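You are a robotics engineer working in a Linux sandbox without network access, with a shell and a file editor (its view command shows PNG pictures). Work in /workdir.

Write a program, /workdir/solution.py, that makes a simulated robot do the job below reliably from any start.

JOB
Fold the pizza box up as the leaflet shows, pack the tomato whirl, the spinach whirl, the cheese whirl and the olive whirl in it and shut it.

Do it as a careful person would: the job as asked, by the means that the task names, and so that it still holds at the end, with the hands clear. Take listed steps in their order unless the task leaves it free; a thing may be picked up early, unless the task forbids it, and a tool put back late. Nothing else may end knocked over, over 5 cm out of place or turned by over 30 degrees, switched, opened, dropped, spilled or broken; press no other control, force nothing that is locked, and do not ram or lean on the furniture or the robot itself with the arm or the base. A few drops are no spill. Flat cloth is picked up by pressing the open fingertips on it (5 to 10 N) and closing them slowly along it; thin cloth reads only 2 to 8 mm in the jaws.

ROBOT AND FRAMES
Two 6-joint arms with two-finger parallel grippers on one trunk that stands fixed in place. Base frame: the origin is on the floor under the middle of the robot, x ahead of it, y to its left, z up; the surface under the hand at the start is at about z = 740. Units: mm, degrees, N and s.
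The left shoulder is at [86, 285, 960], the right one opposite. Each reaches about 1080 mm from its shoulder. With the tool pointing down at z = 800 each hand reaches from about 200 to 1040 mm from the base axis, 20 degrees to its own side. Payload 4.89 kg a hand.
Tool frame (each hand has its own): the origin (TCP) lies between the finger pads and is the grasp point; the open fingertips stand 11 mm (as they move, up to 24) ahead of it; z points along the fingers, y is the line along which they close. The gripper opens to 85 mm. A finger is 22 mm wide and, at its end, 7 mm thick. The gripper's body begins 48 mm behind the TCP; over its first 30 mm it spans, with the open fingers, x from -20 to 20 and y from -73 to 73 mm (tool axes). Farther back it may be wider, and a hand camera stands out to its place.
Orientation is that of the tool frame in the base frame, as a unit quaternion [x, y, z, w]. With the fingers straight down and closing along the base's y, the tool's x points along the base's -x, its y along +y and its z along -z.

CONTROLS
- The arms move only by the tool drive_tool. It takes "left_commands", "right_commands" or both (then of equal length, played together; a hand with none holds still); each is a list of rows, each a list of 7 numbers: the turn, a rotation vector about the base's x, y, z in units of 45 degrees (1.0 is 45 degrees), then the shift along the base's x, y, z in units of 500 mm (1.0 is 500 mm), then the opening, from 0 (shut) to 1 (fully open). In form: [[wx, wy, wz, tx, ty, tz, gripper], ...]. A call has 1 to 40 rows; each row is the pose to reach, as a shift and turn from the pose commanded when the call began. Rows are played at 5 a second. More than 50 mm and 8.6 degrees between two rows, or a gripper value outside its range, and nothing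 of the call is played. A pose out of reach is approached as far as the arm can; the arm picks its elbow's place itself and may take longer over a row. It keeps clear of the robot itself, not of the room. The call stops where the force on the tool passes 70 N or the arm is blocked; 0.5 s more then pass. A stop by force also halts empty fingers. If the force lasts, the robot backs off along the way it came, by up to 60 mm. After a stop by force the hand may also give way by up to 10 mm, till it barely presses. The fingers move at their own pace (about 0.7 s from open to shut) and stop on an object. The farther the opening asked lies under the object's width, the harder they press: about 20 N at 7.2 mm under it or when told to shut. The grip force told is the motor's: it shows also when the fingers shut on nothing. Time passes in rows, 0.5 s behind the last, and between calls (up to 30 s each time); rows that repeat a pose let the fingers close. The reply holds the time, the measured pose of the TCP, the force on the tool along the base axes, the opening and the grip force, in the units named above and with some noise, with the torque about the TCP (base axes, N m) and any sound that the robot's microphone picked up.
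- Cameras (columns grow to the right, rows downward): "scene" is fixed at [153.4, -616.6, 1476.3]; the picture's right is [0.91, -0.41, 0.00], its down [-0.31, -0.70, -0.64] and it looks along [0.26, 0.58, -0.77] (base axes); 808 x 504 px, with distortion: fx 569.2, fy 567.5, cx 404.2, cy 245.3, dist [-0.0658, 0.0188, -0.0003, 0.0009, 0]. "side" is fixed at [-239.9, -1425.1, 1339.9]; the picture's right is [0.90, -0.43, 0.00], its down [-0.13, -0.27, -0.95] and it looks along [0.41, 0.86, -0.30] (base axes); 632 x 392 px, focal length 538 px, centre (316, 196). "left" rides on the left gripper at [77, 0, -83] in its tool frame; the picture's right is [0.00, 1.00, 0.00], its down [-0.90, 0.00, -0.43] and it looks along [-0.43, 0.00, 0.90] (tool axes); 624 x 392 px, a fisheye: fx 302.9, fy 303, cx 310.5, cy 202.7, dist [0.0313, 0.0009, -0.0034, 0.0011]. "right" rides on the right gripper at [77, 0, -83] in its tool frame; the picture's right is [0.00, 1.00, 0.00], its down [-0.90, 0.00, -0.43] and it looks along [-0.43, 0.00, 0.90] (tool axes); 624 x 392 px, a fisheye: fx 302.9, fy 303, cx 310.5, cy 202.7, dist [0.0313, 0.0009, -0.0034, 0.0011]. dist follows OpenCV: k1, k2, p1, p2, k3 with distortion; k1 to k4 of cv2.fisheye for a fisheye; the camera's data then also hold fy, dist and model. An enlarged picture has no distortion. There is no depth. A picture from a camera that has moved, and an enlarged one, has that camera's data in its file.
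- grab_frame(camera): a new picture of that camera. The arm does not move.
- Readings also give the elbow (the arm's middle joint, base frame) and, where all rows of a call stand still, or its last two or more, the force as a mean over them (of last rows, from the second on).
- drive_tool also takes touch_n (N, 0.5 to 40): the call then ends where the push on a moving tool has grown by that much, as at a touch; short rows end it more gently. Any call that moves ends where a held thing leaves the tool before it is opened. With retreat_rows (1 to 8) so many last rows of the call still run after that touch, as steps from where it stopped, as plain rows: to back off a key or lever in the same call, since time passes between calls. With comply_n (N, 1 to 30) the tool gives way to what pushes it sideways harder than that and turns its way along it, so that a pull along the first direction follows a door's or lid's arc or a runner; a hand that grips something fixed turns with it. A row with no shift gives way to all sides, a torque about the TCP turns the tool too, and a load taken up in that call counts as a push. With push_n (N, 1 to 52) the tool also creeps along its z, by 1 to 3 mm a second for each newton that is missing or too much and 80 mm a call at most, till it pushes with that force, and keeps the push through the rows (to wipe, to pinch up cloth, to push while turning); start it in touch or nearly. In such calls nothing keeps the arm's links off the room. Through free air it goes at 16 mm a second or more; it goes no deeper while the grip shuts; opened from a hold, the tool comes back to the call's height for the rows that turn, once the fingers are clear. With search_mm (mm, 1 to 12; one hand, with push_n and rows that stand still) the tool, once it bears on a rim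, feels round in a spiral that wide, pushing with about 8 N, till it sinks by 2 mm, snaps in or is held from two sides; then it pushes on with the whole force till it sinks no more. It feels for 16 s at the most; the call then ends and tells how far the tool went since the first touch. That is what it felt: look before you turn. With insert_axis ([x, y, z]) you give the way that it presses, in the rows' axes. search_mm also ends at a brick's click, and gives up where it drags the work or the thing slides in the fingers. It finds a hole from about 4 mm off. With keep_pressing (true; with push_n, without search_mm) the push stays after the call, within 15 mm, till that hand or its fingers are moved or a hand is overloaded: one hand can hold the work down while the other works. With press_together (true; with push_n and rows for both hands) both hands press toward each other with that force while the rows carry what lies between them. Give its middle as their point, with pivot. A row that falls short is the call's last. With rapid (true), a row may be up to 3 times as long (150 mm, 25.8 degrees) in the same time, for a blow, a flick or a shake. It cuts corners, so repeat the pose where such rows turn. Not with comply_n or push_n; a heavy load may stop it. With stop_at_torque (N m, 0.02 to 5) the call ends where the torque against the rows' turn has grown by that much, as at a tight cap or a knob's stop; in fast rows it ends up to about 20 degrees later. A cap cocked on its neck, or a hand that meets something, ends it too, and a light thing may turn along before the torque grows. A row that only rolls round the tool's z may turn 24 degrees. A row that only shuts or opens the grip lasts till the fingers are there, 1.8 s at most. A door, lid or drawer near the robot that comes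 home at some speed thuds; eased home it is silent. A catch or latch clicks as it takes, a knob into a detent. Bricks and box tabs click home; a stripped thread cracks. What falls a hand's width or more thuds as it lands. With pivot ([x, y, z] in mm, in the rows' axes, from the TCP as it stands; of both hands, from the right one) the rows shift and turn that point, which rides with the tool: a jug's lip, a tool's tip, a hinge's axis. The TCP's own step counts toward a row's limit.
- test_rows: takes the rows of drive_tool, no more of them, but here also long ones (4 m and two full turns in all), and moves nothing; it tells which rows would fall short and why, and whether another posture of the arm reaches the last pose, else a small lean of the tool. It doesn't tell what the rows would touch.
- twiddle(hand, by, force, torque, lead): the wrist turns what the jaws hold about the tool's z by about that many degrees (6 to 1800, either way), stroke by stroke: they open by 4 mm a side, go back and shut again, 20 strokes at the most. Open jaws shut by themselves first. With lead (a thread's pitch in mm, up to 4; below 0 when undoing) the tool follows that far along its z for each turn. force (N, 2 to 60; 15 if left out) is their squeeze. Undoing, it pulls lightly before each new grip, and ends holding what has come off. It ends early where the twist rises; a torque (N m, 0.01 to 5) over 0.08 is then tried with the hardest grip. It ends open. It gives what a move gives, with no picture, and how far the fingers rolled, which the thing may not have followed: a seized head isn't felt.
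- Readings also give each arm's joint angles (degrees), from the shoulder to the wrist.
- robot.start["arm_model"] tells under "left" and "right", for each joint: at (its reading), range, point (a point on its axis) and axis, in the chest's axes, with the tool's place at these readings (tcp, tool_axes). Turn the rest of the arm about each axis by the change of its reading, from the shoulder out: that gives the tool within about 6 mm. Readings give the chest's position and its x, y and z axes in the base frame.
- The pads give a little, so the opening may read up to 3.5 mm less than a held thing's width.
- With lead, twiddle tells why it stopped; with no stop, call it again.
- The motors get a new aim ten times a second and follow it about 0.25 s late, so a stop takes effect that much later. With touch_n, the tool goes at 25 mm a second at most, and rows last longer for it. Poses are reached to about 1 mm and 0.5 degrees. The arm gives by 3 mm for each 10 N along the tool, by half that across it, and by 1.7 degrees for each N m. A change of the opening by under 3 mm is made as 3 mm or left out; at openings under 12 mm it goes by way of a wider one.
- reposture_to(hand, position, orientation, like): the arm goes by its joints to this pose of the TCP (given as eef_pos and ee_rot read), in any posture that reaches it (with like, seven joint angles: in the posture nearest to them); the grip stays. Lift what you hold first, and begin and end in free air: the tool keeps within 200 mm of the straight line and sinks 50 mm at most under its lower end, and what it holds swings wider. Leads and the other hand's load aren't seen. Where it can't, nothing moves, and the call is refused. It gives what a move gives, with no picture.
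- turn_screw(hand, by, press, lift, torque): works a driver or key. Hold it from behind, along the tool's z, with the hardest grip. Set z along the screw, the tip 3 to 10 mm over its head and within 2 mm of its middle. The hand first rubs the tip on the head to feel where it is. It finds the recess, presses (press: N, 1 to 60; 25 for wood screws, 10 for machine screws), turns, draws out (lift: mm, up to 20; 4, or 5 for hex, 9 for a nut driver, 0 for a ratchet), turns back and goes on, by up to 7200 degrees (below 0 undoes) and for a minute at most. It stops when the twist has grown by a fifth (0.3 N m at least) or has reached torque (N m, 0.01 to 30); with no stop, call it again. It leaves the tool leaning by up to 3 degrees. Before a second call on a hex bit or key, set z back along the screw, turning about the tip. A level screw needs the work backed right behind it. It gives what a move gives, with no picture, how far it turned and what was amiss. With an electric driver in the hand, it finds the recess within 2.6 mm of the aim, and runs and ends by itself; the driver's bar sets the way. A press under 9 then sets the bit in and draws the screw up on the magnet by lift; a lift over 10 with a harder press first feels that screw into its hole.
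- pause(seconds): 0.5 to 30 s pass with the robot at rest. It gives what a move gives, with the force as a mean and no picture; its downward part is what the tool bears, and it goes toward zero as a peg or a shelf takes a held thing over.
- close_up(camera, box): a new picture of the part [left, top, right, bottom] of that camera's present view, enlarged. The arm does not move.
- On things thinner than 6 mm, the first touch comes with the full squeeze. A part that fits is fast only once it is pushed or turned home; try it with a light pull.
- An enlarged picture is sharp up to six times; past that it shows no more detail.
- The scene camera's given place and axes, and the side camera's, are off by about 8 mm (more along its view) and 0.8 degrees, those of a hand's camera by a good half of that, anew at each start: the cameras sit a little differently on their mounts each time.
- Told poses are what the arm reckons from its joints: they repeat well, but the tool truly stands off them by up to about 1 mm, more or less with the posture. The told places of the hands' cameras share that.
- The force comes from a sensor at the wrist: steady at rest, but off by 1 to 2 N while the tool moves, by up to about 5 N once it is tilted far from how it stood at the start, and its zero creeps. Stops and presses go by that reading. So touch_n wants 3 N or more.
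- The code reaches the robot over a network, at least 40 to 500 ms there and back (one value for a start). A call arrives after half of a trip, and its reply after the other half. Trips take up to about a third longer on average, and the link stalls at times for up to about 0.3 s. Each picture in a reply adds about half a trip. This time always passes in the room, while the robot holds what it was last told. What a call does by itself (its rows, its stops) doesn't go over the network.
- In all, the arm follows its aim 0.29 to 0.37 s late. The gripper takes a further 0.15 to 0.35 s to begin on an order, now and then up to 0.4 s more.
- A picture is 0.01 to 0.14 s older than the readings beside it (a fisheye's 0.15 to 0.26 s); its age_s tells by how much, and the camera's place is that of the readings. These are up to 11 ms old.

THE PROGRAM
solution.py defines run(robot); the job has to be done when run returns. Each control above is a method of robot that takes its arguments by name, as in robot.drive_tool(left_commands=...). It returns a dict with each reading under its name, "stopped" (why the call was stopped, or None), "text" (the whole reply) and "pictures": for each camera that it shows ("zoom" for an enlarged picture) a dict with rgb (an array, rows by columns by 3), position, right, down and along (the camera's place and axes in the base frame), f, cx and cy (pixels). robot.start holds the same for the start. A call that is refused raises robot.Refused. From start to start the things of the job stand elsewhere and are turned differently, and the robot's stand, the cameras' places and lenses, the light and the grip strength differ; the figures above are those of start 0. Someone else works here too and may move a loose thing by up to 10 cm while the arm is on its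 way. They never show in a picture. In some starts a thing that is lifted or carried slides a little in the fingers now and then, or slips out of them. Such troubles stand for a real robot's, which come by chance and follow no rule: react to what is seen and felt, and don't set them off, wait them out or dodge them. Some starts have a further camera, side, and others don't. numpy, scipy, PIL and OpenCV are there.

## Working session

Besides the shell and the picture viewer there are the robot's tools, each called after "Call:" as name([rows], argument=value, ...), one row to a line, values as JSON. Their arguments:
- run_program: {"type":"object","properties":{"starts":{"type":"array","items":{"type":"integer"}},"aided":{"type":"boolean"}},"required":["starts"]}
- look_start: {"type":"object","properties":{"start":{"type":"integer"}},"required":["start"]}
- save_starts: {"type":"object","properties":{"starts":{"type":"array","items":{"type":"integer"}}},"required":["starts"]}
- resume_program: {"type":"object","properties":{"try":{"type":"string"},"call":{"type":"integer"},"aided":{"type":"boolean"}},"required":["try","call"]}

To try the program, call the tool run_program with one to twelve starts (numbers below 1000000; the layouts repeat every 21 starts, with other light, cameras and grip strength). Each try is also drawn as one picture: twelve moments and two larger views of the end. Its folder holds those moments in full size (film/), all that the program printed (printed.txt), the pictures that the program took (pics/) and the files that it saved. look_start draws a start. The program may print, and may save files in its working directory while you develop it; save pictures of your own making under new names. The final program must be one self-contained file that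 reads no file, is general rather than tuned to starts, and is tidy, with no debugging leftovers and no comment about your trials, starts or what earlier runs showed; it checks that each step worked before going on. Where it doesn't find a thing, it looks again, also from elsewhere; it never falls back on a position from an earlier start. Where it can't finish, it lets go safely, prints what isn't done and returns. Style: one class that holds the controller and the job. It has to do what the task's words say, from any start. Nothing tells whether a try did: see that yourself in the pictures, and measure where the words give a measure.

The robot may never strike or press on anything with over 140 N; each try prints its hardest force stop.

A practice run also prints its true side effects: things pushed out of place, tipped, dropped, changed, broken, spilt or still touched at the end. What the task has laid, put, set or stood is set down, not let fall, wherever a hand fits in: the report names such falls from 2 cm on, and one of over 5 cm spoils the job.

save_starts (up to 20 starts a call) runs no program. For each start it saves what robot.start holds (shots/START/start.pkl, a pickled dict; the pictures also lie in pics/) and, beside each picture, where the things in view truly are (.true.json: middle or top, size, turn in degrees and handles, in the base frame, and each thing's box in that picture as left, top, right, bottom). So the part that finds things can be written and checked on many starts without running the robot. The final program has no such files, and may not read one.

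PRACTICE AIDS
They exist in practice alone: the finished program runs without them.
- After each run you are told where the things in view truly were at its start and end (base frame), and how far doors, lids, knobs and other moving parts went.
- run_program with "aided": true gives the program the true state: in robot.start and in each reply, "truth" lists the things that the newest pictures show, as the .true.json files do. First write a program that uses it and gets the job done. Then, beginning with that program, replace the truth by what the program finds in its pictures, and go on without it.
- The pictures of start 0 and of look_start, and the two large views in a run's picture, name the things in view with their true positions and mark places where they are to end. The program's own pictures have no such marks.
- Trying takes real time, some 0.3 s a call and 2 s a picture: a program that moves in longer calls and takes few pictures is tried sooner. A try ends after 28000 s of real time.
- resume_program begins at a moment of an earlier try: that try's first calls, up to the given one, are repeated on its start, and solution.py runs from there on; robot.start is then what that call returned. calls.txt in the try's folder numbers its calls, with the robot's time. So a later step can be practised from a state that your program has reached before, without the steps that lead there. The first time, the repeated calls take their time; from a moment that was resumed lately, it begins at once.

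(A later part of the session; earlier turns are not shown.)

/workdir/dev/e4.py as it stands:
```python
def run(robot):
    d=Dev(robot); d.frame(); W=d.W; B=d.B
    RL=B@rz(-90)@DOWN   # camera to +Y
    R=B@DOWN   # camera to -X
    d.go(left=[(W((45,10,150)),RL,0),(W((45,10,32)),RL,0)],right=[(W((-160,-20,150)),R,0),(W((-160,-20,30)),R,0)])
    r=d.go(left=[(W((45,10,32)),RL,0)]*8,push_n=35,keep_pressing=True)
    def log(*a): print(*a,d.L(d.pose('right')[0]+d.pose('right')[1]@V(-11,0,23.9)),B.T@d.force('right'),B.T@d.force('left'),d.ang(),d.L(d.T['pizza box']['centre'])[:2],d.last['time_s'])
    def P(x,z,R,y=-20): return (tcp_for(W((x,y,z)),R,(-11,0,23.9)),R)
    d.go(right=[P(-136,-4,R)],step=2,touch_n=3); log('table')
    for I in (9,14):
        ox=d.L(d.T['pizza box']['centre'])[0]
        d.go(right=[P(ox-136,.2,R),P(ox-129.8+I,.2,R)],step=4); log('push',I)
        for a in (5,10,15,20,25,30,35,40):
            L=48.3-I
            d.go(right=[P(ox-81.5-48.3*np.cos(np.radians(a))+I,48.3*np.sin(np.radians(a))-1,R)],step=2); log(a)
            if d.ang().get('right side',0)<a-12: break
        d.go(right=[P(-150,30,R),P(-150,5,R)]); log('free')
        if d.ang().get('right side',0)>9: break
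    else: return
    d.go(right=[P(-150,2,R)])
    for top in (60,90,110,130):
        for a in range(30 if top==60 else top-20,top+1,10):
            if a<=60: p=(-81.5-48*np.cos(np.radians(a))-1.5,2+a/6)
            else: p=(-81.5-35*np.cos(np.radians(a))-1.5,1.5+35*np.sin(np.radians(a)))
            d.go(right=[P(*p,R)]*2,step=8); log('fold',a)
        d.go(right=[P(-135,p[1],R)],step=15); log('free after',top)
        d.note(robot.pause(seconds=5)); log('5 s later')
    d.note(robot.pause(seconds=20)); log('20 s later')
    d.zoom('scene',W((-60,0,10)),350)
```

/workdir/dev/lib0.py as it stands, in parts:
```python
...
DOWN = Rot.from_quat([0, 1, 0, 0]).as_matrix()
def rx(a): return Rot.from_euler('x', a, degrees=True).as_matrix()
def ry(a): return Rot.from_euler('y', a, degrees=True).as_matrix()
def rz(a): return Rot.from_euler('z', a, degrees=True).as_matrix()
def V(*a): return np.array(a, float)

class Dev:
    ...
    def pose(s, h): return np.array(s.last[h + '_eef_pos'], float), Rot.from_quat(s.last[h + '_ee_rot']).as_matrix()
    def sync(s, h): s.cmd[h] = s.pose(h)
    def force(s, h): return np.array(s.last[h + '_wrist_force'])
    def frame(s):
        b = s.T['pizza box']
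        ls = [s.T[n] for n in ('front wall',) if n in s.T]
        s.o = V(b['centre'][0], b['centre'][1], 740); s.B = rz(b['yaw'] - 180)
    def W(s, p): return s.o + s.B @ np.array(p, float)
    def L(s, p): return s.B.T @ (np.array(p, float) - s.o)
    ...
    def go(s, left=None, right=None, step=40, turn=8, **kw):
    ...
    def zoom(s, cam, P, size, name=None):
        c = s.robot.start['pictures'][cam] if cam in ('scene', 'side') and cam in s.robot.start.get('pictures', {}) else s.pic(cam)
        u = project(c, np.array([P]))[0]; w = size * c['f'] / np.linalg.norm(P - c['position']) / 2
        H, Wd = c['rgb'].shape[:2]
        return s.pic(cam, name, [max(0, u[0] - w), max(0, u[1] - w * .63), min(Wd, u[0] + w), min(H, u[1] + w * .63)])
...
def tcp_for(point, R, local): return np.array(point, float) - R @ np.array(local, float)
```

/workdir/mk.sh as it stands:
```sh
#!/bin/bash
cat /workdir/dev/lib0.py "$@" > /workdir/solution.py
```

View /workdir/m.png

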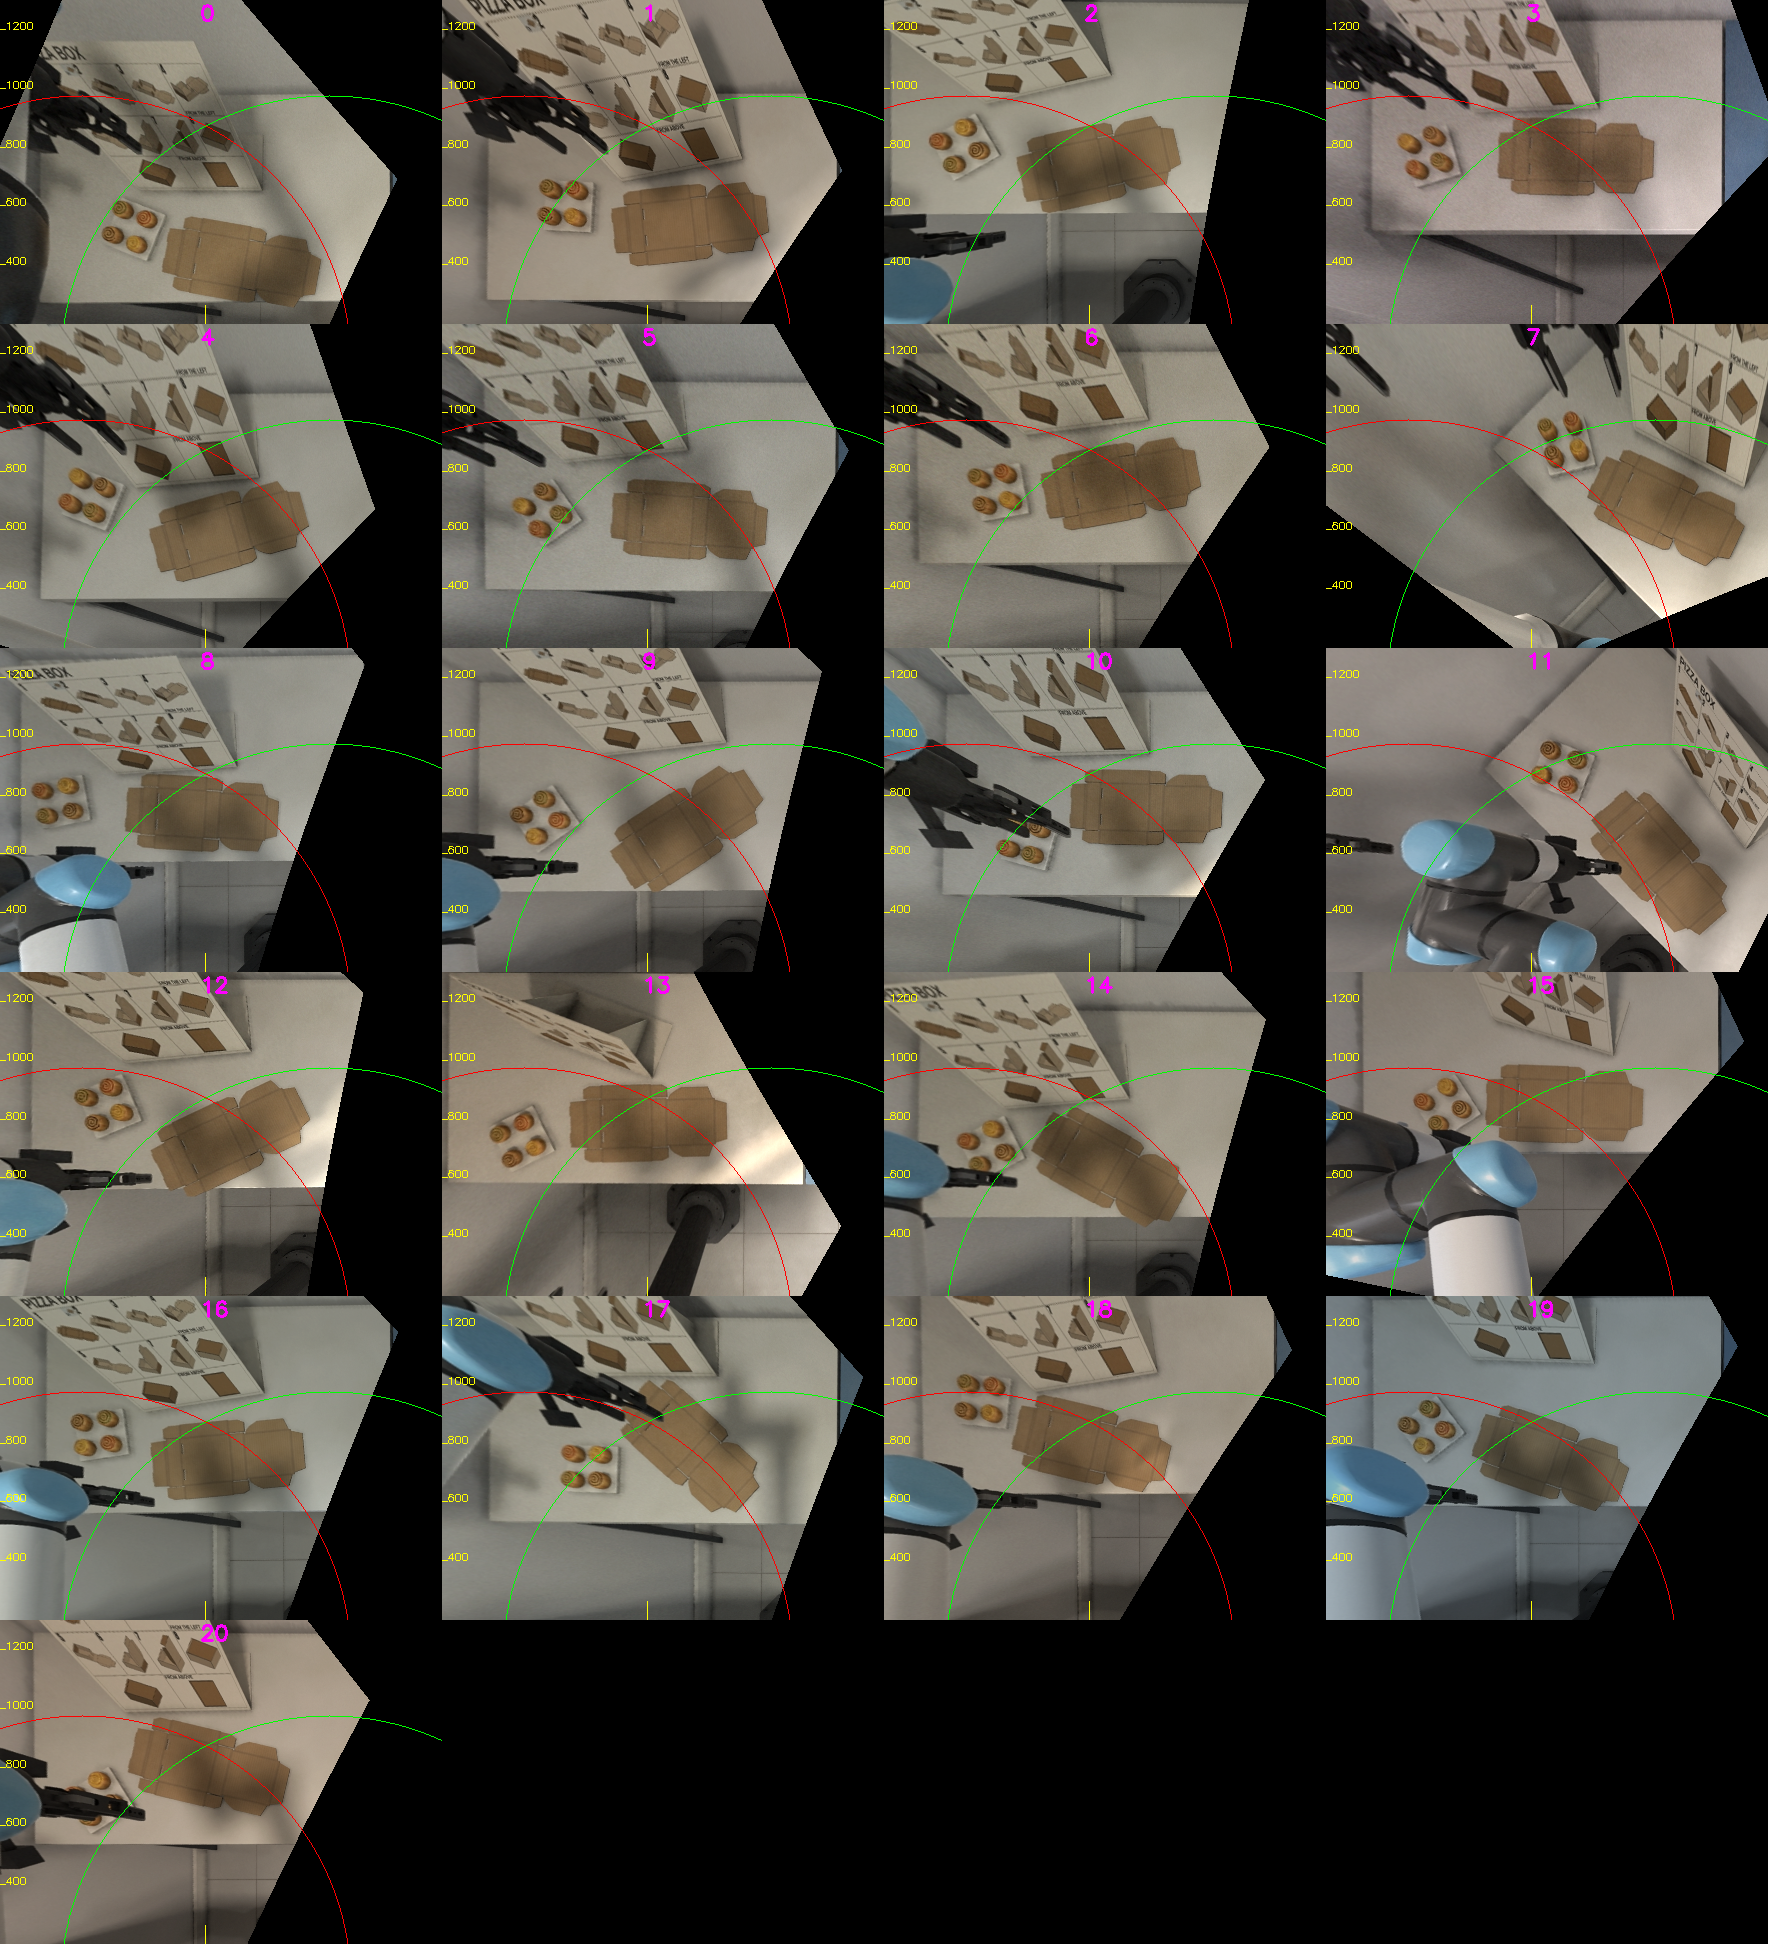

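```bash
cd /workdir
cat > dev/lib1.py <<'EOF'

PIV = {'front wall': (0, 86.5), 'back wall': (0, -86.5), 'left side': (81.5, 0), 'right side': (-81.5, 0), 'pizza box': (0, 0)}
def sd(a): return np.sin(np.radians(a))
def cd(a): return np.cos(np.radians(a))
TIP = 23.9
class Box(Dev):
    def frame(s, quiet=True):
        now = {t['name'].replace('pizza box ', ''): t for t in s.truth}
        a, b = [], []
        for n, q in PIV.items():
            if n in now: a.append(q); b.append(now[n].get('pivot', now[n]['centre'])[:2])
        if len(a) < 3: print('few truths', list(now)); 
        if not a: return
        a, b = np.array(a, float), np.array(b, float); am, bm = a.mean(0), b.mean(0)
        H = (a - am).T @ (b - bm); yaw = np.degrees(np.arctan2(H[0, 1] - H[1, 0], H[0, 0] + H[1, 1]))
        if len(a) < 3: yaw = s.T['pizza box']['yaw'] - 180
        s.yaw = yaw; s.B = rz(yaw); s.o = V(*(bm - s.B[:2, :2] @ am), 740)
    def note(s, r):
        if r.get('truth'): s.truth = r['truth']
        return Dev.note(s, r)
    def tool(s, yaw, lx=0, ly=0):
        """camera toward box direction yaw; body leaning toward +X by lx, +Y by ly."""
        return s.B @ ry(lx) @ rx(-ly) @ rz(yaw - 180) @ DOWN
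    def P(s, p, R, loc=(0, 0, TIP), g=None): return (tcp_for(s.W(p), R, loc), R, g)
    def tip(s, h, loc=(0, 0, TIP)):
        p, R = s.pose(h); return s.L(p + R @ V(*loc))
    def log(s, *a, h=None, loc=(0, 0, TIP)):
        o0 = s.o.copy(), s.B.copy(), s.yaw
        s.frame(); o1, y1 = s.o, s.yaw; s.o, s.B, s.yaw = o0
        out = [*a]
        for k in ('left', 'right') if h is None else (h,): out += [k[0], s.tip(k, loc), s.B.T @ s.force(k)]
        ang = {t['name'][10:].replace('left ', 'L').replace('right ', 'R').replace(' ', ''): t['now'] for t in s.truth if abs(t.get('now', 0)) > .6}
        if hasattr(s, 'show'): ang = {k: v for k, v in ang.items() if any(x in k for x in s.show)}
        snd = [l for l in s.last['text'].split('\n') if 'heard' in l or 'sound' in l or 'click' in l]
        print(*out, ' '.join('%s=%.0f' % kv for kv in sorted(ang.items())), 'box', s.L(o1)[:2], '%.1f' % (y1 - s.yaw), 't%.0f' % s.last['time_s'], *snd)
    def hold(s, h, p, R, force=40, g=0):
        s.go(**{h: [s.P((p[0], p[1], 70), R, g=g), s.P((p[0], p[1], 6), R, g=g)]})
        sh = V(60, 420 if h == 'left' else -420, 0); u = s.W((p[0], p[1], 0)) - sh; u[2] = 0; u /= np.linalg.norm(u)
        p0 = s.cmd[h][0]
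        s.go(**{h: [(p0 - u * force * .085 * min(1, i / 5), R) for i in range(1, 9)]}, push_n=force, keep_pressing=True)
    def unhold(s, h, up=80):
        p, R = s.cmd[h]
        s.go(**{h: [(p + V(0, 0, 15), R), (p + V(0, 0, up), R)]}); s.sync(h)
    def fold_side(s, h, sg, y, R, top=112):
        """sg: +1 far side, -1 near side."""
        face = 11 * np.sign((s.B.T @ R[:, 0])[0] * -sg); loc = (face, 0, TIP)
        def Q(r, z): return s.P((sg * (81.5 + r), y, z), R, loc, 0)
        s.go(**{h: [Q(56, 70), Q(56, 4)]})
        s.go(**{h: [Q(56, -4)]}, step=2, touch_n=3); z0 = s.tip(h, loc)[2]; s.log('table', h=h, loc=loc)
        I = 6.5
        s.go(**{h: [Q(56, z0 + .2), Q(48.3 - I, z0 + .2)]}, step=5); s.log('push', loc=loc)
        s.go(**{h: [Q(48.3 * cd(a) - I, z0 + 48.3 * sd(a)) for a in range(4, 50, 4)]}); s.log('arc', loc=loc)
        s.go(**{h: [Q(40, 33), Q(48, 25), Q(54, 15), Q(54, 3)]}); s.log('free', h=h, loc=loc)
        s.go(**{h: [Q(48.3 * cd(a) - 2, 3 + 32 * (a - 25) / 65) for a in range(25, 91, 8)]}); s.log('up', loc=loc)
        for t in top if isinstance(top, tuple) else (top,):
            r = -33.5 * np.tan(np.radians(t - 90)) + 1.5 / cd(t - 90)
            s.go(**{h: [Q(r - 2, 35)]}, step=5); s.log('over', t, h=h, loc=loc)
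            s.go(**{h: [Q(25, 35)]}, step=6); s.log('free', h=h, loc=loc)
        s.go(**{h: [Q(25, 80)]})
    def fold_ear(s, h, sx, sy, R, top=110):
        c = V(sx * 81.5, sy * 83.2); hull = np.array([(s.B.T @ R @ V(a, b, 0))[:2] for a, b in ((11, 5.5), (-11, 5.5), (11, -5.5), (-11, -5.5), (7, 12), (-7, 12), (7, -12), (-7, -12))])
        def Q(a, z=22, r=38):
            u = V(-sx * sd(a), sy * cd(a)); n = V(sx * cd(a), sy * sd(a))
            return s.P((*(c + r * u + n * (1.5 + (hull @ -n).max())), z), R, g=0)
        s.go(**{h: [Q(-22, 80), Q(-22)]})
        s.go(**{h: [Q(a) for a in range(-10, 61, 10)]}); s.log('ear60', h=h)
        s.go(**{h: [Q(a) for a in np.linspace(70, top, 5)]}); s.log('ear', top, h=h)
        s.go(**{h: [Q(a) for a in np.linspace(top, 65, 5)] + [Q(65, 80)]}); s.log('free', h=h)
EOF
cat > dev/e5.py <<'EOF'
def run(robot):
    d=Box(robot); d.frame()
    RL=d.tool(90,0,12); RR=d.tool(180,0,-5)
    d.go(left=[d.P((20,55,150),RL,g=0)],right=[d.P((-140,-30,150),RR,g=0)])
    d.hold('left',(20,55),RL); d.log('hold'); d.frame()
    d.show=['Rside']
    d.fold_side('right',-1,-30,RR,top=(95,105,112))
    d.unhold('left'); d.frame()
    d.hold('left',(-20,55),RL); d.log('hold'); d.frame()
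    RR=d.tool(180,0,-12); d.go(right=[d.P((-100,-80,120),RR),d.P((137,-60,120),RR)])
    d.show=['side']
    d.fold_side('right',1,-55,RR,top=112)
    d.frame(); RR=d.tool(-90,0,0)
    d.show=['side','back']
    d.fold_ear('right',1,-1,RR)
    d.fold_ear('right',-1,-1,RR)
    d.go(right=[d.P((0,-150,120),RR)])
    d.unhold('left',120); d.frame()
    RL=d.tool(90); RR=d.tool(-90,0,-10)
    d.go(left=[d.P((100,130,120),RL)],right=[d.P((0,-40,120),RR)])
    d.hold('right',(0,-40),RR); d.log('hold'); d.frame()
    d.show=['side','front']
    d.fold_ear('left',1,1,RL)
    d.fold_ear('left',-1,1,RL)
    d.zoom('scene',d.W((0,0,20)),400)
EOF
./mk.sh dev/lib1.py dev/e5.py
```

```text
(no output)
```

Call:
run_program(starts=[5], aided=true)

```text
start 5: the program ran to its end; ended at 109 s after 51 calls; force stops 0; side effects: pizza box is still touched; picture: runs/010_start5/film.png
truly, at the start (base frame, mm): pizza box middle [621.0, -59.0, 741.0], turned 176.0 degrees; tomato whirl middle [577.0, 349.0, 761.0], turned 125.0 degrees; pizza box inside top [621.0, -61.0, 743.0], turned 176.0 degrees; spinach whirl middle [626.0, 279.0, 761.0], turned -165.0 degrees; cheese whirl middle [651.0, 401.0, 761.0], turned -95.0 degrees; olive whirl middle [700.0, 330.0, 761.0], turned -25.0 degrees; cooling board middle [638.0, 340.0, 745.0], turned 125.0 degrees; pizza box right side middle [516.0, -52.0, 741.0], turned to 0.0 degrees (shut 90.0, open 0.0); pizza box right back ear middle [509.0, -162.0, 741.0], turned to 0.0 degrees (shut 90.0, open 0.0); pizza box back wall middle [614.0, -170.0, 741.0], turned to -0.0 degrees (shut 90.0, open 0.0); pizza box right front ear middle [524.0, 60.0, 741.0], turned to -0.0 degrees (shut 90.0, open 0.0);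 pizza box front wall middle [629.0, 51.0, 741.0], turned to -0.0 degrees (shut 90.0, open 0.0); pizza box wall top middle [631.0, 78.0, 741.0], turned to -0.0 degrees (shut 90.0, open 0.0); pizza box left side middle [727.0, -67.0, 741.0], turned to 0.0 degrees (shut 90.0, open 0.0); pizza box inner wall middle [633.0, 105.0, 741.0], turned to 0.0 degrees (shut 90.0, open 0.0); pizza box left back ear middle [719.0, -177.0, 741.0], turned to 0.0 degrees (shut 90.0, open 0.0)
truly, at the end (base frame, mm): pizza box middle [620.0, -63.0, 741.0], turned 176.0 degrees; tomato whirl middle [577.0, 349.0, 761.0], turned 125.0 degrees; pizza box inside top [620.0, -65.0, 743.0], turned 176.0 degrees; spinach whirl middle [626.0, 279.0, 761.0], turned -165.0 degrees; cheese whirl middle [651.0, 401.0, 761.0], turned -95.0 degrees; olive whirl middle [700.0, 330.0, 761.0], turned -25.0 degrees; pizza box back wall middle [613.0, -174.0, 741.0], turned to 0.2 degrees (shut 90.0, open 0.0); pizza box right front ear middle [522.0, 56.0, 742.0], turned to 0.1 degrees (shut 90.0, open 0.0); pizza box front wall middle [627.0, 47.0, 742.0], turned to 0.1 degrees (shut 90.0, open 0.0); pizza box right side middle [515.0, -56.0, 742.0], turned to 0.1 degrees (shut 90.0, open 0.0); pizza box left side middle [726.0, -70.0, 742.0], turned to 0.8 degrees (shut 90.0, open 0.0); pizza box wall top middle [629.0, 75.0, 742.0], turned to -0.0 degrees (shut 90.0, open 0.0); pizza box right back ear middle [508.0, -166.0, 742.0], turned to 0.2 degrees (shut 90.0, open 0.0); pizza box left back ear middle [718.0, -180.0, 742.0], turned to 0.1 degrees (shut 90.0, open 0.0); pizza box inner wall middle [630.0, 102.0, 742.0], turned to -0.0 degrees (shut 90.0, open 0.0); pizza box lid middle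 [607.0, -279.0, 742.0], turned to -0.2 degrees (shut 90.0, open 0.0)
truly, parts that move: pizza box right side turns from 90 (shut) to 0 (open) degrees: 0 at the start, 0 to 0.1 on the way, 0.1 at the end; pizza box right back ear turns from 90 (shut) to 0 (open) degrees: 0 at the start, 0 to 0.2 on the way, 0.2 at the end; pizza box back wall turns from 90 (shut) to 0 (open) degrees: -0 at the start, -0 to 0.2 on the way, 0.2 at the end; pizza box right front ear turns from 90 (shut) to 0 (open) degrees: -0 at the start, -0 to 0.1 on the way, 0.1 at the end; pizza box front wall turns from 90 (shut) to 0 (open) degrees: -0 at the start, -0 to 0.1 on the way, 0.1 at the end; pizza box wall top turns from 90 (shut) to 0 (open) degrees: -0 at the start, -0 to -0 on the way, -0 at the end; pizza box left side turns from 90 (shut) to 0 (open) degrees: 0 at the start, 0 to 0.8 on the way, 0.8 at the end; pizza box inner wall turns from 90 (shut) to 0 (open) degrees: 0 at the start, 0 to 0 on the way, -0 at the end
[ 2.1 -0.9] 0.7 t19
up l [21.6 43.1  7. ] [-0.2  5.  39.1] r [-80.2 -29.4  33.8] [-0.2 -0.5 -0.2]  box [ 3.3 -1.6] 1.4 t22
over 95 r [-77.5 -29.7  34.3] [-0.1 -0.1 -0.3]  box [ 3.3 -1.8] 1.4 t23
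free r [-106.   -29.7   34. ] [0.4 0.1 0.1]  box [ 3.3 -1.8] 1.4 t25
over 105 r [-71.9 -29.4  34.1] [-0.5 -0.5 -0.1]  box [ 3.3 -1.8] 1.4 t27
free r [-106.   -29.3   34.3] [ 0.1 -0.5  0.1]  box [ 3.3 -1.8] 1.4 t29
over 112 r [-67.  -29.7  33.8] [ 0.3  0.1 -0.2]  box [ 3.3 -1.8] 1.4 t32
free r [-105.8  -29.5   34.1] [ 0.1  0.  -0.1]  box [ 3.3 -1.8] 1.4 t34
hold l [-19.7  54.2   5. ] [-3.1  6.2 39. ] r [-119.1  -24.2   79.5] [ 0.  -0.5 -0.3]  box [0. 0.] 0.0 t41
STOPPED stopped in row 4 (right hand): the force on the tool changed by as much as was asked; the commanded pose now lies on the row's line, as far along as the tool got
table r [138.1 -53.9   1. ] [-0.4  0.4  1.6]  box [ 0.  -0.2] 0.2 t46
push l [-19.7  64.5   2.7] [-4.4  4.2 38.8] r [127.9 -57.6   1.3] [12.5 -4.3 -0.1]  box [-1. -1.] -0.7 t48
arc l [-19.9  64.2   2.7] [-4.8  3.2 38.5] r [107.2 -55.1  36.6] [ 0.4 -0.1  0.1]  box [-1.5 -1.7] -1.0 t51
free r [135.4 -55.    3. ] [ 0.  -0.4  0.3]  box [-1.5 -1.7] -1.0 t53
up l [-19.9  64.    2.7] [-4.8  2.3 38.2] r [ 80.5 -55.4  34.3] [ 0.8 -0.5 -0.2] Lside=1 box [-1.9 -1.9] -1.4 t56
over 112 r [ 67.8 -55.2  34.7] [ 0.7 -0.2  0. ] Lside=1 box [-1.9 -1.9] -1.4 t57
free r [106.1 -55.2  34.8] [-0.1 -0.5  0.2] Lside=1 box [-1.9 -1.9] -1.4 t59
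ear60 r [  55.5 -114.1   21.9] [-0.2 -0.2 -0.2] Lside=1 box [ 0.4 -0.2] -0.2 t67
ear 110 r [ 40.7 -83.6  22.2] [ 0.5 -0.4 -0.1] Lside=1 box [ 0.4 -0.2] -0.2 t69
free r [  52.2 -112.2   79.8] [ 0.  -0.6  0.2] Lside=1 box [ 0.4 -0.2] -0.2 t71
ear60 r [ -55.9 -114.5   22.5] [-0.4 -0.9 -0.2]  box [ 0.5 -0.2] -0.2 t76
ear 110 r [-41.1 -83.7  21.6] [ 0.1 -0.5 -0.1] Lside=1 box [ 0.4 -0.2] -0.2 t78
free r [ -53.1 -112.7   80. ] [-0.1 -0.3  0.1] Lside=1 box [ 0.4 -0.2] -0.2 t80
hold l [ 99.4 130.  120.4] [-0.9 -1.6 -0.5] r [ -0.  -40.4   4.3] [-3.6 -6.  40.3] Lside=1 box [-0.   0.1] 0.1 t90
ear60 l [ 55.7 113.8  22.4] [-0.6 -1.2 -0.3] Lside=1 box [0.2 0. ] 0.2 t95
ear 110 l [41.7 82.9 21.7] [ 0.1 -0.8 -0.2] Lside=1 box [0.2 0. ] 0.2 t97
free l [ 53.5 112.   80.7] [ 0.4  0.2 -0.9] Lside=1 box [0.2 0. ] 0.2 t99
ear60 l [-55.4 113.8  22.8] [-1.2 -0.5 -0.3] Lside=1 box [0.2 0. ] 0.2 t104
ear 110 l [-41.   82.4  21.9] [-1.1  0.   0. ] Lside=1 box [0.2 0. ] 0.2 t106
free l [-53.3 111.3  80. ] [-1.6 -0.4 -0.3] Lside=1 box [0.4 0. ] 0.0 t108
```

```bash
cd /workdir; cat > last.sh <<'EOF'
#!/bin/bash
# prints the part of the newest try's log that the tool's reply leaves out
d=$(ls -d /workdir/runs/* | tail -1); echo $d; tail -1 $d/calls.txt; head -c -2900 $d/printed.txt | cut -c1-260
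EOF
chmod +x last.sh; ./last.sh
```

```text
/workdir/runs/010_start5
51 108.6 s close_up
hold l [20.2 54.8  4.8] [-3.1  6.8 39.1] r [-141.   -30.   150.5] [-0.3 -0.4  0. ]  box [ 0.  -0.2] 0.0 t8
STOPPED stopped in row 4 (right hand): the force on the tool changed by as much as was asked; the commanded pose
```

```bash
cd /workdir; head -7 runs/010_start5/printed.txt; head -24 runs/010_start5/calls.txt | tr '\n' ';'
```

```text
hold l [20.2 54.8  4.8] [-3.1  6.8 39.1] r [-141.   -30.   150.5] [-0.3 -0.4  0. ]  box [ 0.  -0.2] 0.0 t8
STOPPED stopped in row 4 (right hand): the force on the tool changed by as much as was asked; the commanded pose now lies on the row's line, as far along as the tool got
table r [-137.9  -30.4    0.7] [-0.5 -0.2  0.3]  box [0.2 0. ] 0.0 t11
push l [20.6 44.   7. ] [-1.4  6.  37.6] r [-128.7  -30.     0.6] [-12.7  -1.9   4.9]  box [ 0.6 -0.4] -0.0 t13
arc l [21.3 43.5  7. ] [-0.1  4.9 37.5] r [-107.6  -29.5   36.3] [-0.4 -0.2  0. ]  box [ 2.1 -0.9] 0.7 t16
free r [-134.9  -29.5    2.1] [ 0.3 -0.5  0.5]  box [ 2.1 -0.9] 0.7 t19
up l [21.6 43.1  7. ] [-0.2  5.  39.1] r [-80.2 -29.4  33.8] [-0.2 -0.5 -0.2]  box [ 3.3 -1.6] 1.4 t22
1 3.5 s drive_tool;2 5.1 s drive_tool;3 7.6 s drive_tool;4 9.7 s drive_tool;5 11.4 s drive_tool;6 13.1 s drive_tool;7 16.5 s drive_tool;8 19.1 s drive_tool;9 21.8 s drive_tool;10 22.8 s drive_tool;11 24.7 s drive_tool;12 27.0 s drive_tool;13 29.2 s drive_tool;14 31.6 s drive_tool;15 33.9 s drive_tool;16 35.2 s drive_tool;17 36.6 s drive_tool;18 38.1 s drive_tool;19 40.6 s drive_tool;20 43.1 s drive_tool;21 44.8 s drive_tool;22 46.2 s drive_tool;23 47.9 s drive_tool;24 51.2 s drive_tool;
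```

```bash
cd /workdir; python3 - <<'EOF'
s=open('dev/lib1.py').read()
a=s.index("        I = 6.5"); b=s.index("        s.go(**{h: [Q(40, 33)")
s=s[:a]+"""        I = 11
        s.go(**{h: [Q(56, z0 + .2), Q(48.3 - I, z0 + .2)]}, step=5); s.log('push', h=h, loc=loc)
        for a0 in (0, 16, 32):
            s.go(**{h: [Q((48.3 - I + a / 12) * cd(a), z0 + (48.3 - I + a / 12) * sd(a) + min(a / 4, 3)) for a in range(a0 + 4, a0 + 17, 4)]}); s.log('arc', a0 + 16, s.L(s.cmd[h][0] + R @ loc), h=h, loc=loc)
        assert s.T['left side' if sg > 0 else 'right side']['now'] > 30
"""+s[b:]
s=s.replace("force=40","force=45").replace("* .085 *","* .11 *").replace("s.log('up', loc=loc)","s.log('up', h=h, loc=loc)")
open('dev/lib1.py','w').write(s)
EOF
./mk.sh dev/lib1.py dev/e5.py
```

```text
(no output)
```

Call:
run_program(starts=[5], aided=true)

```text
start 5: the program crashed; ended at 19 s after 9 calls; force stops 0; side effects: pizza box is still touched; picture: runs/011_start5/film.png
truly, at the start (base frame, mm): pizza box middle [621.0, -59.0, 741.0], turned 176.0 degrees; tomato whirl middle [577.0, 349.0, 761.0], turned 125.0 degrees; pizza box inside top [621.0, -61.0, 743.0], turned 176.0 degrees; spinach whirl middle [626.0, 279.0, 761.0], turned -165.0 degrees; cheese whirl middle [651.0, 401.0, 761.0], turned -95.0 degrees; olive whirl middle [700.0, 330.0, 761.0], turned -25.0 degrees; cooling board middle [638.0, 340.0, 745.0], turned 125.0 degrees; pizza box right side middle [516.0, -52.0, 741.0], turned to 0.0 degrees (shut 90.0, open 0.0); pizza box right back ear middle [509.0, -162.0, 741.0], turned to 0.0 degrees (shut 90.0, open 0.0); pizza box back wall middle [614.0, -170.0, 741.0], turned to -0.0 degrees (shut 90.0, open 0.0); pizza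 box right front ear middle [524.0, 60.0, 741.0], turned to -0.0 degrees (shut 90.0, open 0.0); pizza box front wall middle [629.0, 51.0, 741.0], turned to -0.0 degrees (shut 90.0, open 0.0); pizza box wall top middle [631.0, 78.0, 741.0], turned to -0.0 degrees (shut 90.0, open 0.0); pizza box left side middle [727.0, -67.0, 741.0], turned to 0.0 degrees (shut 90.0, open 0.0); pizza box inner wall middle [633.0, 105.0, 741.0], turned to 0.0 degrees (shut 90.0, open 0.0); pizza box left back ear middle [719.0, -177.0, 741.0], turned to 0.0 degrees (shut 90.0, open 0.0)
truly, at the end (base frame, mm): pizza box middle [624.0, -61.0, 741.0], turned 177.0 degrees; tomato whirl middle [577.0, 349.0, 761.0], turned 125.0 degrees; pizza box inside top [624.0, -62.0, 743.0], turned 177.0 degrees; spinach whirl middle [626.0, 279.0, 761.0], turned -165.0 degrees; cheese whirl middle [651.0, 401.0, 761.0], turned -95.0 degrees; olive whirl middle [700.0, 330.0, 761.0], turned -25.0 degrees; pizza box front wall middle [630.0, 50.0, 741.0], turned to 0.1 degrees (shut 90.0, open 0.0); pizza box right side middle [519.0, -55.0, 741.0], turned to 0.0 degrees (shut 90.0, open 0.0); pizza box wall top middle [631.0, 77.0, 742.0], turned to -0.0 degrees (shut 90.0, open 0.0); pizza box right back ear middle [514.0, -165.0, 742.0], turned to 0.0 degrees (shut 90.0, open 0.0); pizza box left front ear middle [736.0, 46.0, 742.0], turned to 0.0 degrees (shut 90.0, open 0.0); pizza box left side middle [730.0, -66.0, 741.0], turned to 0.1 degrees (shut 90.0, open 0.0); pizza box inner wall middle [633.0, 104.0, 742.0], turned to -0.0 degrees (shut 90.0, open 0.0); pizza box right front ear middle [525.0, 57.0, 742.0], turned to 0.0 degrees (shut 90.0, open 0.0); pizza box back wall middle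 [619.0, -171.0, 741.0], turned to 0.0 degrees (shut 90.0, open 0.0); pizza box left back ear middle [724.0, -176.0, 742.0], turned to 0.0 degrees (shut 90.0, open 0.0)
truly, parts that move: pizza box right side turns from 90 (shut) to 0 (open) degrees: 0 at the start, 0 to 12.5 on the way, 0 at the end; pizza box right back ear turns from 90 (shut) to 0 (open) degrees: 0 at the start, 0 to 0 on the way, 0 at the end; pizza box back wall turns from 90 (shut) to 0 (open) degrees: -0 at the start, -0 to -0 on the way, 0 at the end; pizza box right front ear turns from 90 (shut) to 0 (open) degrees: -0 at the start, -0 to -0 on the way, 0 at the end; pizza box front wall turns from 90 (shut) to 0 (open) degrees: -0 at the start, -0 to 0.1 on the way, 0.1 at the end; pizza box wall top turns from 90 (shut) to 0 (open) degrees: -0 at the start, -0 to -0 on the way, -0 at the end; pizza box left side turns from 90 (shut) to 0 (open) degrees: 0 at the start, 0 to 0.1 on the way, 0.1 at the end; pizza box inner wall turns from 90 (shut) to 0 (open) degrees: 0 at the start, 0 to 0 on the way, -0 at the end
hold l [20.  55.   4.8] [-2.4  6.8 44.7] r [-141.1  -30.   150.6] [ 0.  -0.4  0.5]  box [ 0.  -0.2] 0.0 t8
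STOPPED stopped in row 4 (right hand): the force on the tool changed by as much as was asked; the commanded pose now lies on the row's line, as far along as the tool got
table r [-137.3  -30.6    0.8] [ 0.  -0.2  0.1]  box [0.2 0. ] 0.0 t12
push r [-126.4  -31.4    0.6] [-20.6  -5.7   5.1]  box [ 2.6 -0.6] 0.5 t14
arc 16 [-118.6  -30.    14.4] r [-124.6  -31.6   10.9] [-15.5  -7.   -1.3] Rside=12 box [ 3.  -0.6] 0.7 t16
arc 32 [-115.4  -30.    25. ] r [-115.4  -29.5   24.5] [-0.2 -0.5 -0.3]  box [ 3.2 -0.6] 0.7 t18
arc 48 [-109.1  -30.    34.5] r [-109.3  -29.6   33.7] [-0.1 -0.1  0. ]  box [ 3.1 -0.8] 0.7 t19
Traceback (most recent call last):
  File "solution.py", line 168, in run
    d.fold_side('right',-1,-30,RR,top=(95,105,112))
    ~~~~~~~~~~~^^^^^^^^^^^^^^^^^^^^^^^^^^^^^^^^^^^^
  File "solution.py", line 145, in fold_side
    assert s.T['left side' if sg > 0 else 'right side']['now'] > 30
           ^^^^^^^^^^^^^^^^^^^^^^^^^^^^^^^^^^^^^^^^^^^^^^^^^^^^^^^^
AssertionError
```

```bash
cd /workdir; sed -i 's/-2900/-2500/' last.sh; ./last.sh
```

```text
/workdir/runs/011_start5
9 19.3 s drive_tool
```

```bash
cd /workdir; cat > dev/e6.py <<'EOF'
def run(robot):
    d=Box(robot); d.frame(); data=[]
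    def rec(h):
        data.append(dict(h=h,cmd=d.cmd[h],pose=d.pose(h),f=d.force(h),t=np.array(d.last[h+'_ft_torque']),q=np.array(d.last[h+'_joint angles'])))
    for xy,R in (((520,-480),DOWN),((900,-480),rz(60)@DOWN)):
        p=V(*xy,763.9)
        d.go(right=[(V(*xy,950),R,0),(p+V(0,0,5),R,0)]); d.go(right=[(p+V(0,0,5),R)]*2); rec('right')
        for dd in ((0,0,-4),(0,0,-10),(5,0,-10),(-5,0,-10),(0,5,-10),(0,-5,-10),(0,0,-10),(0,0,5)):
            d.go(right=[(p+V(*dd),R)]*3); rec('right'); print(dd,d.pose('right')[0]-p,d.force('right'))
        d.go(right=[(p+V(0,0,100),R)])
    pickle.dump(data,open('comp.pkl','wb'))
    # friction of the finger on card, and of card on the table
    RL=d.tool(90,0,12); RR=d.tool(180,0,0)
    d.go(left=[d.P((20,55,150),RL,g=0)],right=[d.P((0,-200,150),RR,g=0)])
    d.hold('left',(20,55),RL); d.log('hold')
    d.go(right=[d.P((0,-200,8),RR),d.P((0,-200,0),RR)],step=30); d.log('press',h='right')
    for k in range(1,6):
        d.go(right=[d.P((0,-200+2.5*k,0),RR)]*2); d.log('slide',h='right')
    for k in range(1,4):
        d.go(right=[d.P((0,-187.5+10*k,0),RR)],step=2); d.log('slide fast',h='right')
EOF
./mk.sh dev/lib1.py dev/e6.py
```

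```text
(no output)
```

Call:
run_program(starts=[5], aided=true)

```text
start 5: the program ran to its end; ended at 59 s after 34 calls; force stops 0; side effects: pizza box is still touched; pizza box lid is still touched; picture: runs/012_start5/film.png
truly, at the start (base frame, mm): pizza box middle [621.0, -59.0, 741.0], turned 176.0 degrees; tomato whirl middle [577.0, 349.0, 761.0], turned 125.0 degrees; pizza box inside top [621.0, -61.0, 743.0], turned 176.0 degrees; spinach whirl middle [626.0, 279.0, 761.0], turned -165.0 degrees; cheese whirl middle [651.0, 401.0, 761.0], turned -95.0 degrees; olive whirl middle [700.0, 330.0, 761.0], turned -25.0 degrees; cooling board middle [638.0, 340.0, 745.0], turned 125.0 degrees; pizza box right side middle [516.0, -52.0, 741.0], turned to 0.0 degrees (shut 90.0, open 0.0); pizza box right back ear middle [509.0, -162.0, 741.0], turned to 0.0 degrees (shut 90.0, open 0.0); pizza box back wall middle [614.0, -170.0, 741.0], turned to -0.0 degrees (shut 90.0, open 0.0); pizza box right front ear middle [524.0, 60.0, 741.0], turned to -0.0 degrees (shut 90.0, open 0.0); pizza box front wall middle [629.0, 51.0, 741.0], turned to -0.0 degrees (shut 90.0, open 0.0); pizza box wall top middle [631.0, 78.0, 741.0], turned to -0.0 degrees (shut 90.0, open 0.0); pizza box left side middle [727.0, -67.0, 741.0], turned to 0.0 degrees (shut 90.0, open 0.0); pizza box inner wall middle [633.0, 105.0, 741.0], turned to 0.0 degrees (shut 90.0, open 0.0); pizza box left back ear middle [719.0, -177.0, 741.0], turned to 0.0 degrees (shut 90.0, open 0.0)
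truly, at the end (base frame, mm): pizza box middle [621.0, -60.0, 741.0], turned 176.0 degrees; tomato whirl middle [577.0, 349.0, 761.0], turned 125.0 degrees; pizza box inside top [621.0, -61.0, 743.0], turned 176.0 degrees; spinach whirl middle [626.0, 279.0, 761.0], turned -165.0 degrees; cheese whirl middle [651.0, 401.0, 761.0], turned -95.0 degrees; olive whirl middle [700.0, 330.0, 761.0], turned -25.0 degrees; pizza box back wall middle [614.0, -170.0, 741.0], turned to -0.0 degrees (shut 90.0, open 0.0); pizza box front wall middle [629.0, 51.0, 741.0], turned to 0.1 degrees (shut 90.0, open 0.0); pizza box lid middle [607.0, -275.0, 741.0], turned to 0.0 degrees (shut 90.0, open 0.0); pizza box wall top middle [631.0, 78.0, 742.0], turned to -0.0 degrees (shut 90.0, open 0.0); pizza box left front ear middle [734.0, 45.0, 742.0], turned to 0.0 degrees (shut 90.0, open 0.0); pizza box left side middle [727.0, -67.0, 741.0], turned to 0.1 degrees (shut 90.0, open 0.0); pizza box inner wall middle [633.0, 105.0, 742.0], turned to -0.0 degrees (shut 90.0, open 0.0); pizza box right lid wing middle [511.0, -272.0, 742.0], turned to 0.0 degrees (shut 90.0, open 0.0); pizza box left lid wing middle [702.0, -285.0, 741.0], turned to 0.1 degrees (shut 90.0, open 0.0); pizza box right back ear middle [509.0, -162.0, 742.0], turned to 0.0 degrees (shut 90.0, open 0.0)
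truly, parts that move: pizza box right side turns from 90 (shut) to 0 (open) degrees: 0 at the start, 0 to 0 on the way, 0 at the end; pizza box right back ear turns from 90 (shut) to 0 (open) degrees: 0 at the start, 0 to 0 on the way, 0 at the end; pizza box back wall turns from 90 (shut) to 0 (open) degrees: -0 at the start, -0 to -0 on the way, -0 at the end; pizza box right front ear turns from 90 (shut) to 0 (open) degrees: -0 at the start, -0 to -0 on the way, 0 at the end; pizza box front wall turns from 90 (shut) to 0 (open) degrees: -0 at the start, -0 to 0.1 on the way, 0.1 at the end; pizza box wall top turns from 90 (shut) to 0 (open) degrees: -0 at the start, -0 to -0 on the way, -0 at the end; pizza box left side turns from 90 (shut) to 0 (open) degrees: 0 at the start, 0 to 0.1 on the way, 0.1 at the end; pizza box inner wall turns from 90 (shut) to 0 (open) degrees: 0 at the start, 0 to 0 on the way, -0 at the end
(0, 0, -4) [0.  0.  0.2] [-2.4  0.9 10.7]
(0, 0, -10) [0.  0.1 0.1] [-5.4  2.6 26.9]
(5, 0, -10) [1.4 0.  0.1] [-16.    1.2  28.9]
(-5, 0, -10) [ 0.8 -0.1  0.2] [12.4  2.3 22.7]
(0, 5, -10) [1.2 0.2 0. ] [ -3.7 -11.8  24.1]
(0, -5, -10) [ 1.1 -0.5  0. ] [-0.6 14.9 26.5]
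(0, 0, -10) [ 1.2 -0.2  0. ] [-3.   1.9 26. ]
(0, 0, 5) [0.1 0.3 5.1] [0.4 0.  0. ]
(0, 0, -4) [-0.3  0.5  0.2] [-2.5 -0.1  7.4]
(0, 0, -10) [-0.4  0.5  0.2] [-6.3  0.6 18.2]
(5, 0, -10) [4.2 0.  0.3] [-10.7   1.1  18.3]
(-5, 0, -10) [-0.4  0.   0.3] [ 8.9  0.2 15.1]
(0, 5, -10) [0.4 0.9 0.1] [-5.7 -8.1 17.8]
(0, -5, -10) [ 0.8 -0.9  0.3] [-3.4 10.1 18. ]
(0, 0, -10) [ 0.8 -0.8  0.2] [-3.8  0.1 17.5]
(0, 0, 5) [ 0.  -0.2  5. ] [-0.1 -0.4 -0.3]
hold l [19.6 54.9  4.9] [-1.4  6.3 45.3] r [  -0.8 -199.9  150.5] [0.4 0.1 0. ]  box [0. 0.] 0.0 t45
press r [  -0.7 -199.9    2.9] [-2.1 -0.2  5.6]  box [ 0.  -0.3] 0.1 t47
slide r [   0.  -198.4    3.2] [-1.4 -3.2  5.9]  box [ 0.  -0.3] 0.1 t48
slide r [   0.5 -195.8    3.1] [ 0.2 -3.7  5.4]  box [ 0.  -0.3] 0.1 t50
slide r [   0.4 -194.     3. ] [ 0.4 -3.6  6. ]  box [ 0.  -0.3] 0.1 t51
slide r [   0.4 -191.2    2.8] [-0.5 -3.8  6. ]  box [ 0.  -0.3] 0.1 t52
slide r [   0.3 -188.5    2.9] [ 0.6 -3.4  5.5]  box [ 0.  -0.3] 0.1 t54
slide fast r [  -0.  -178.7    3. ] [ 0.9 -3.9  6. ]  box [ 0.  -0.3] 0.1 t55
slide fast r [   0.2 -168.4    3. ] [ 0.1 -3.8  6.2]  box [ 0.  -0.3] 0.1 t57
slide fast r [  -0.1 -158.9    3. ] [-0.2 -3.9  6.2]  box [ 0.  -0.3] 0.1 t59
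```

```bash
cd /workdir; ./last.sh; ls $(ls -d runs/* | tail -1)
```

```text
/workdir/runs/012_start5
34 59.1 s drive_tool
calls.txt
comp.pkl
film
film.png
pics
printed.txt
solution.py
```

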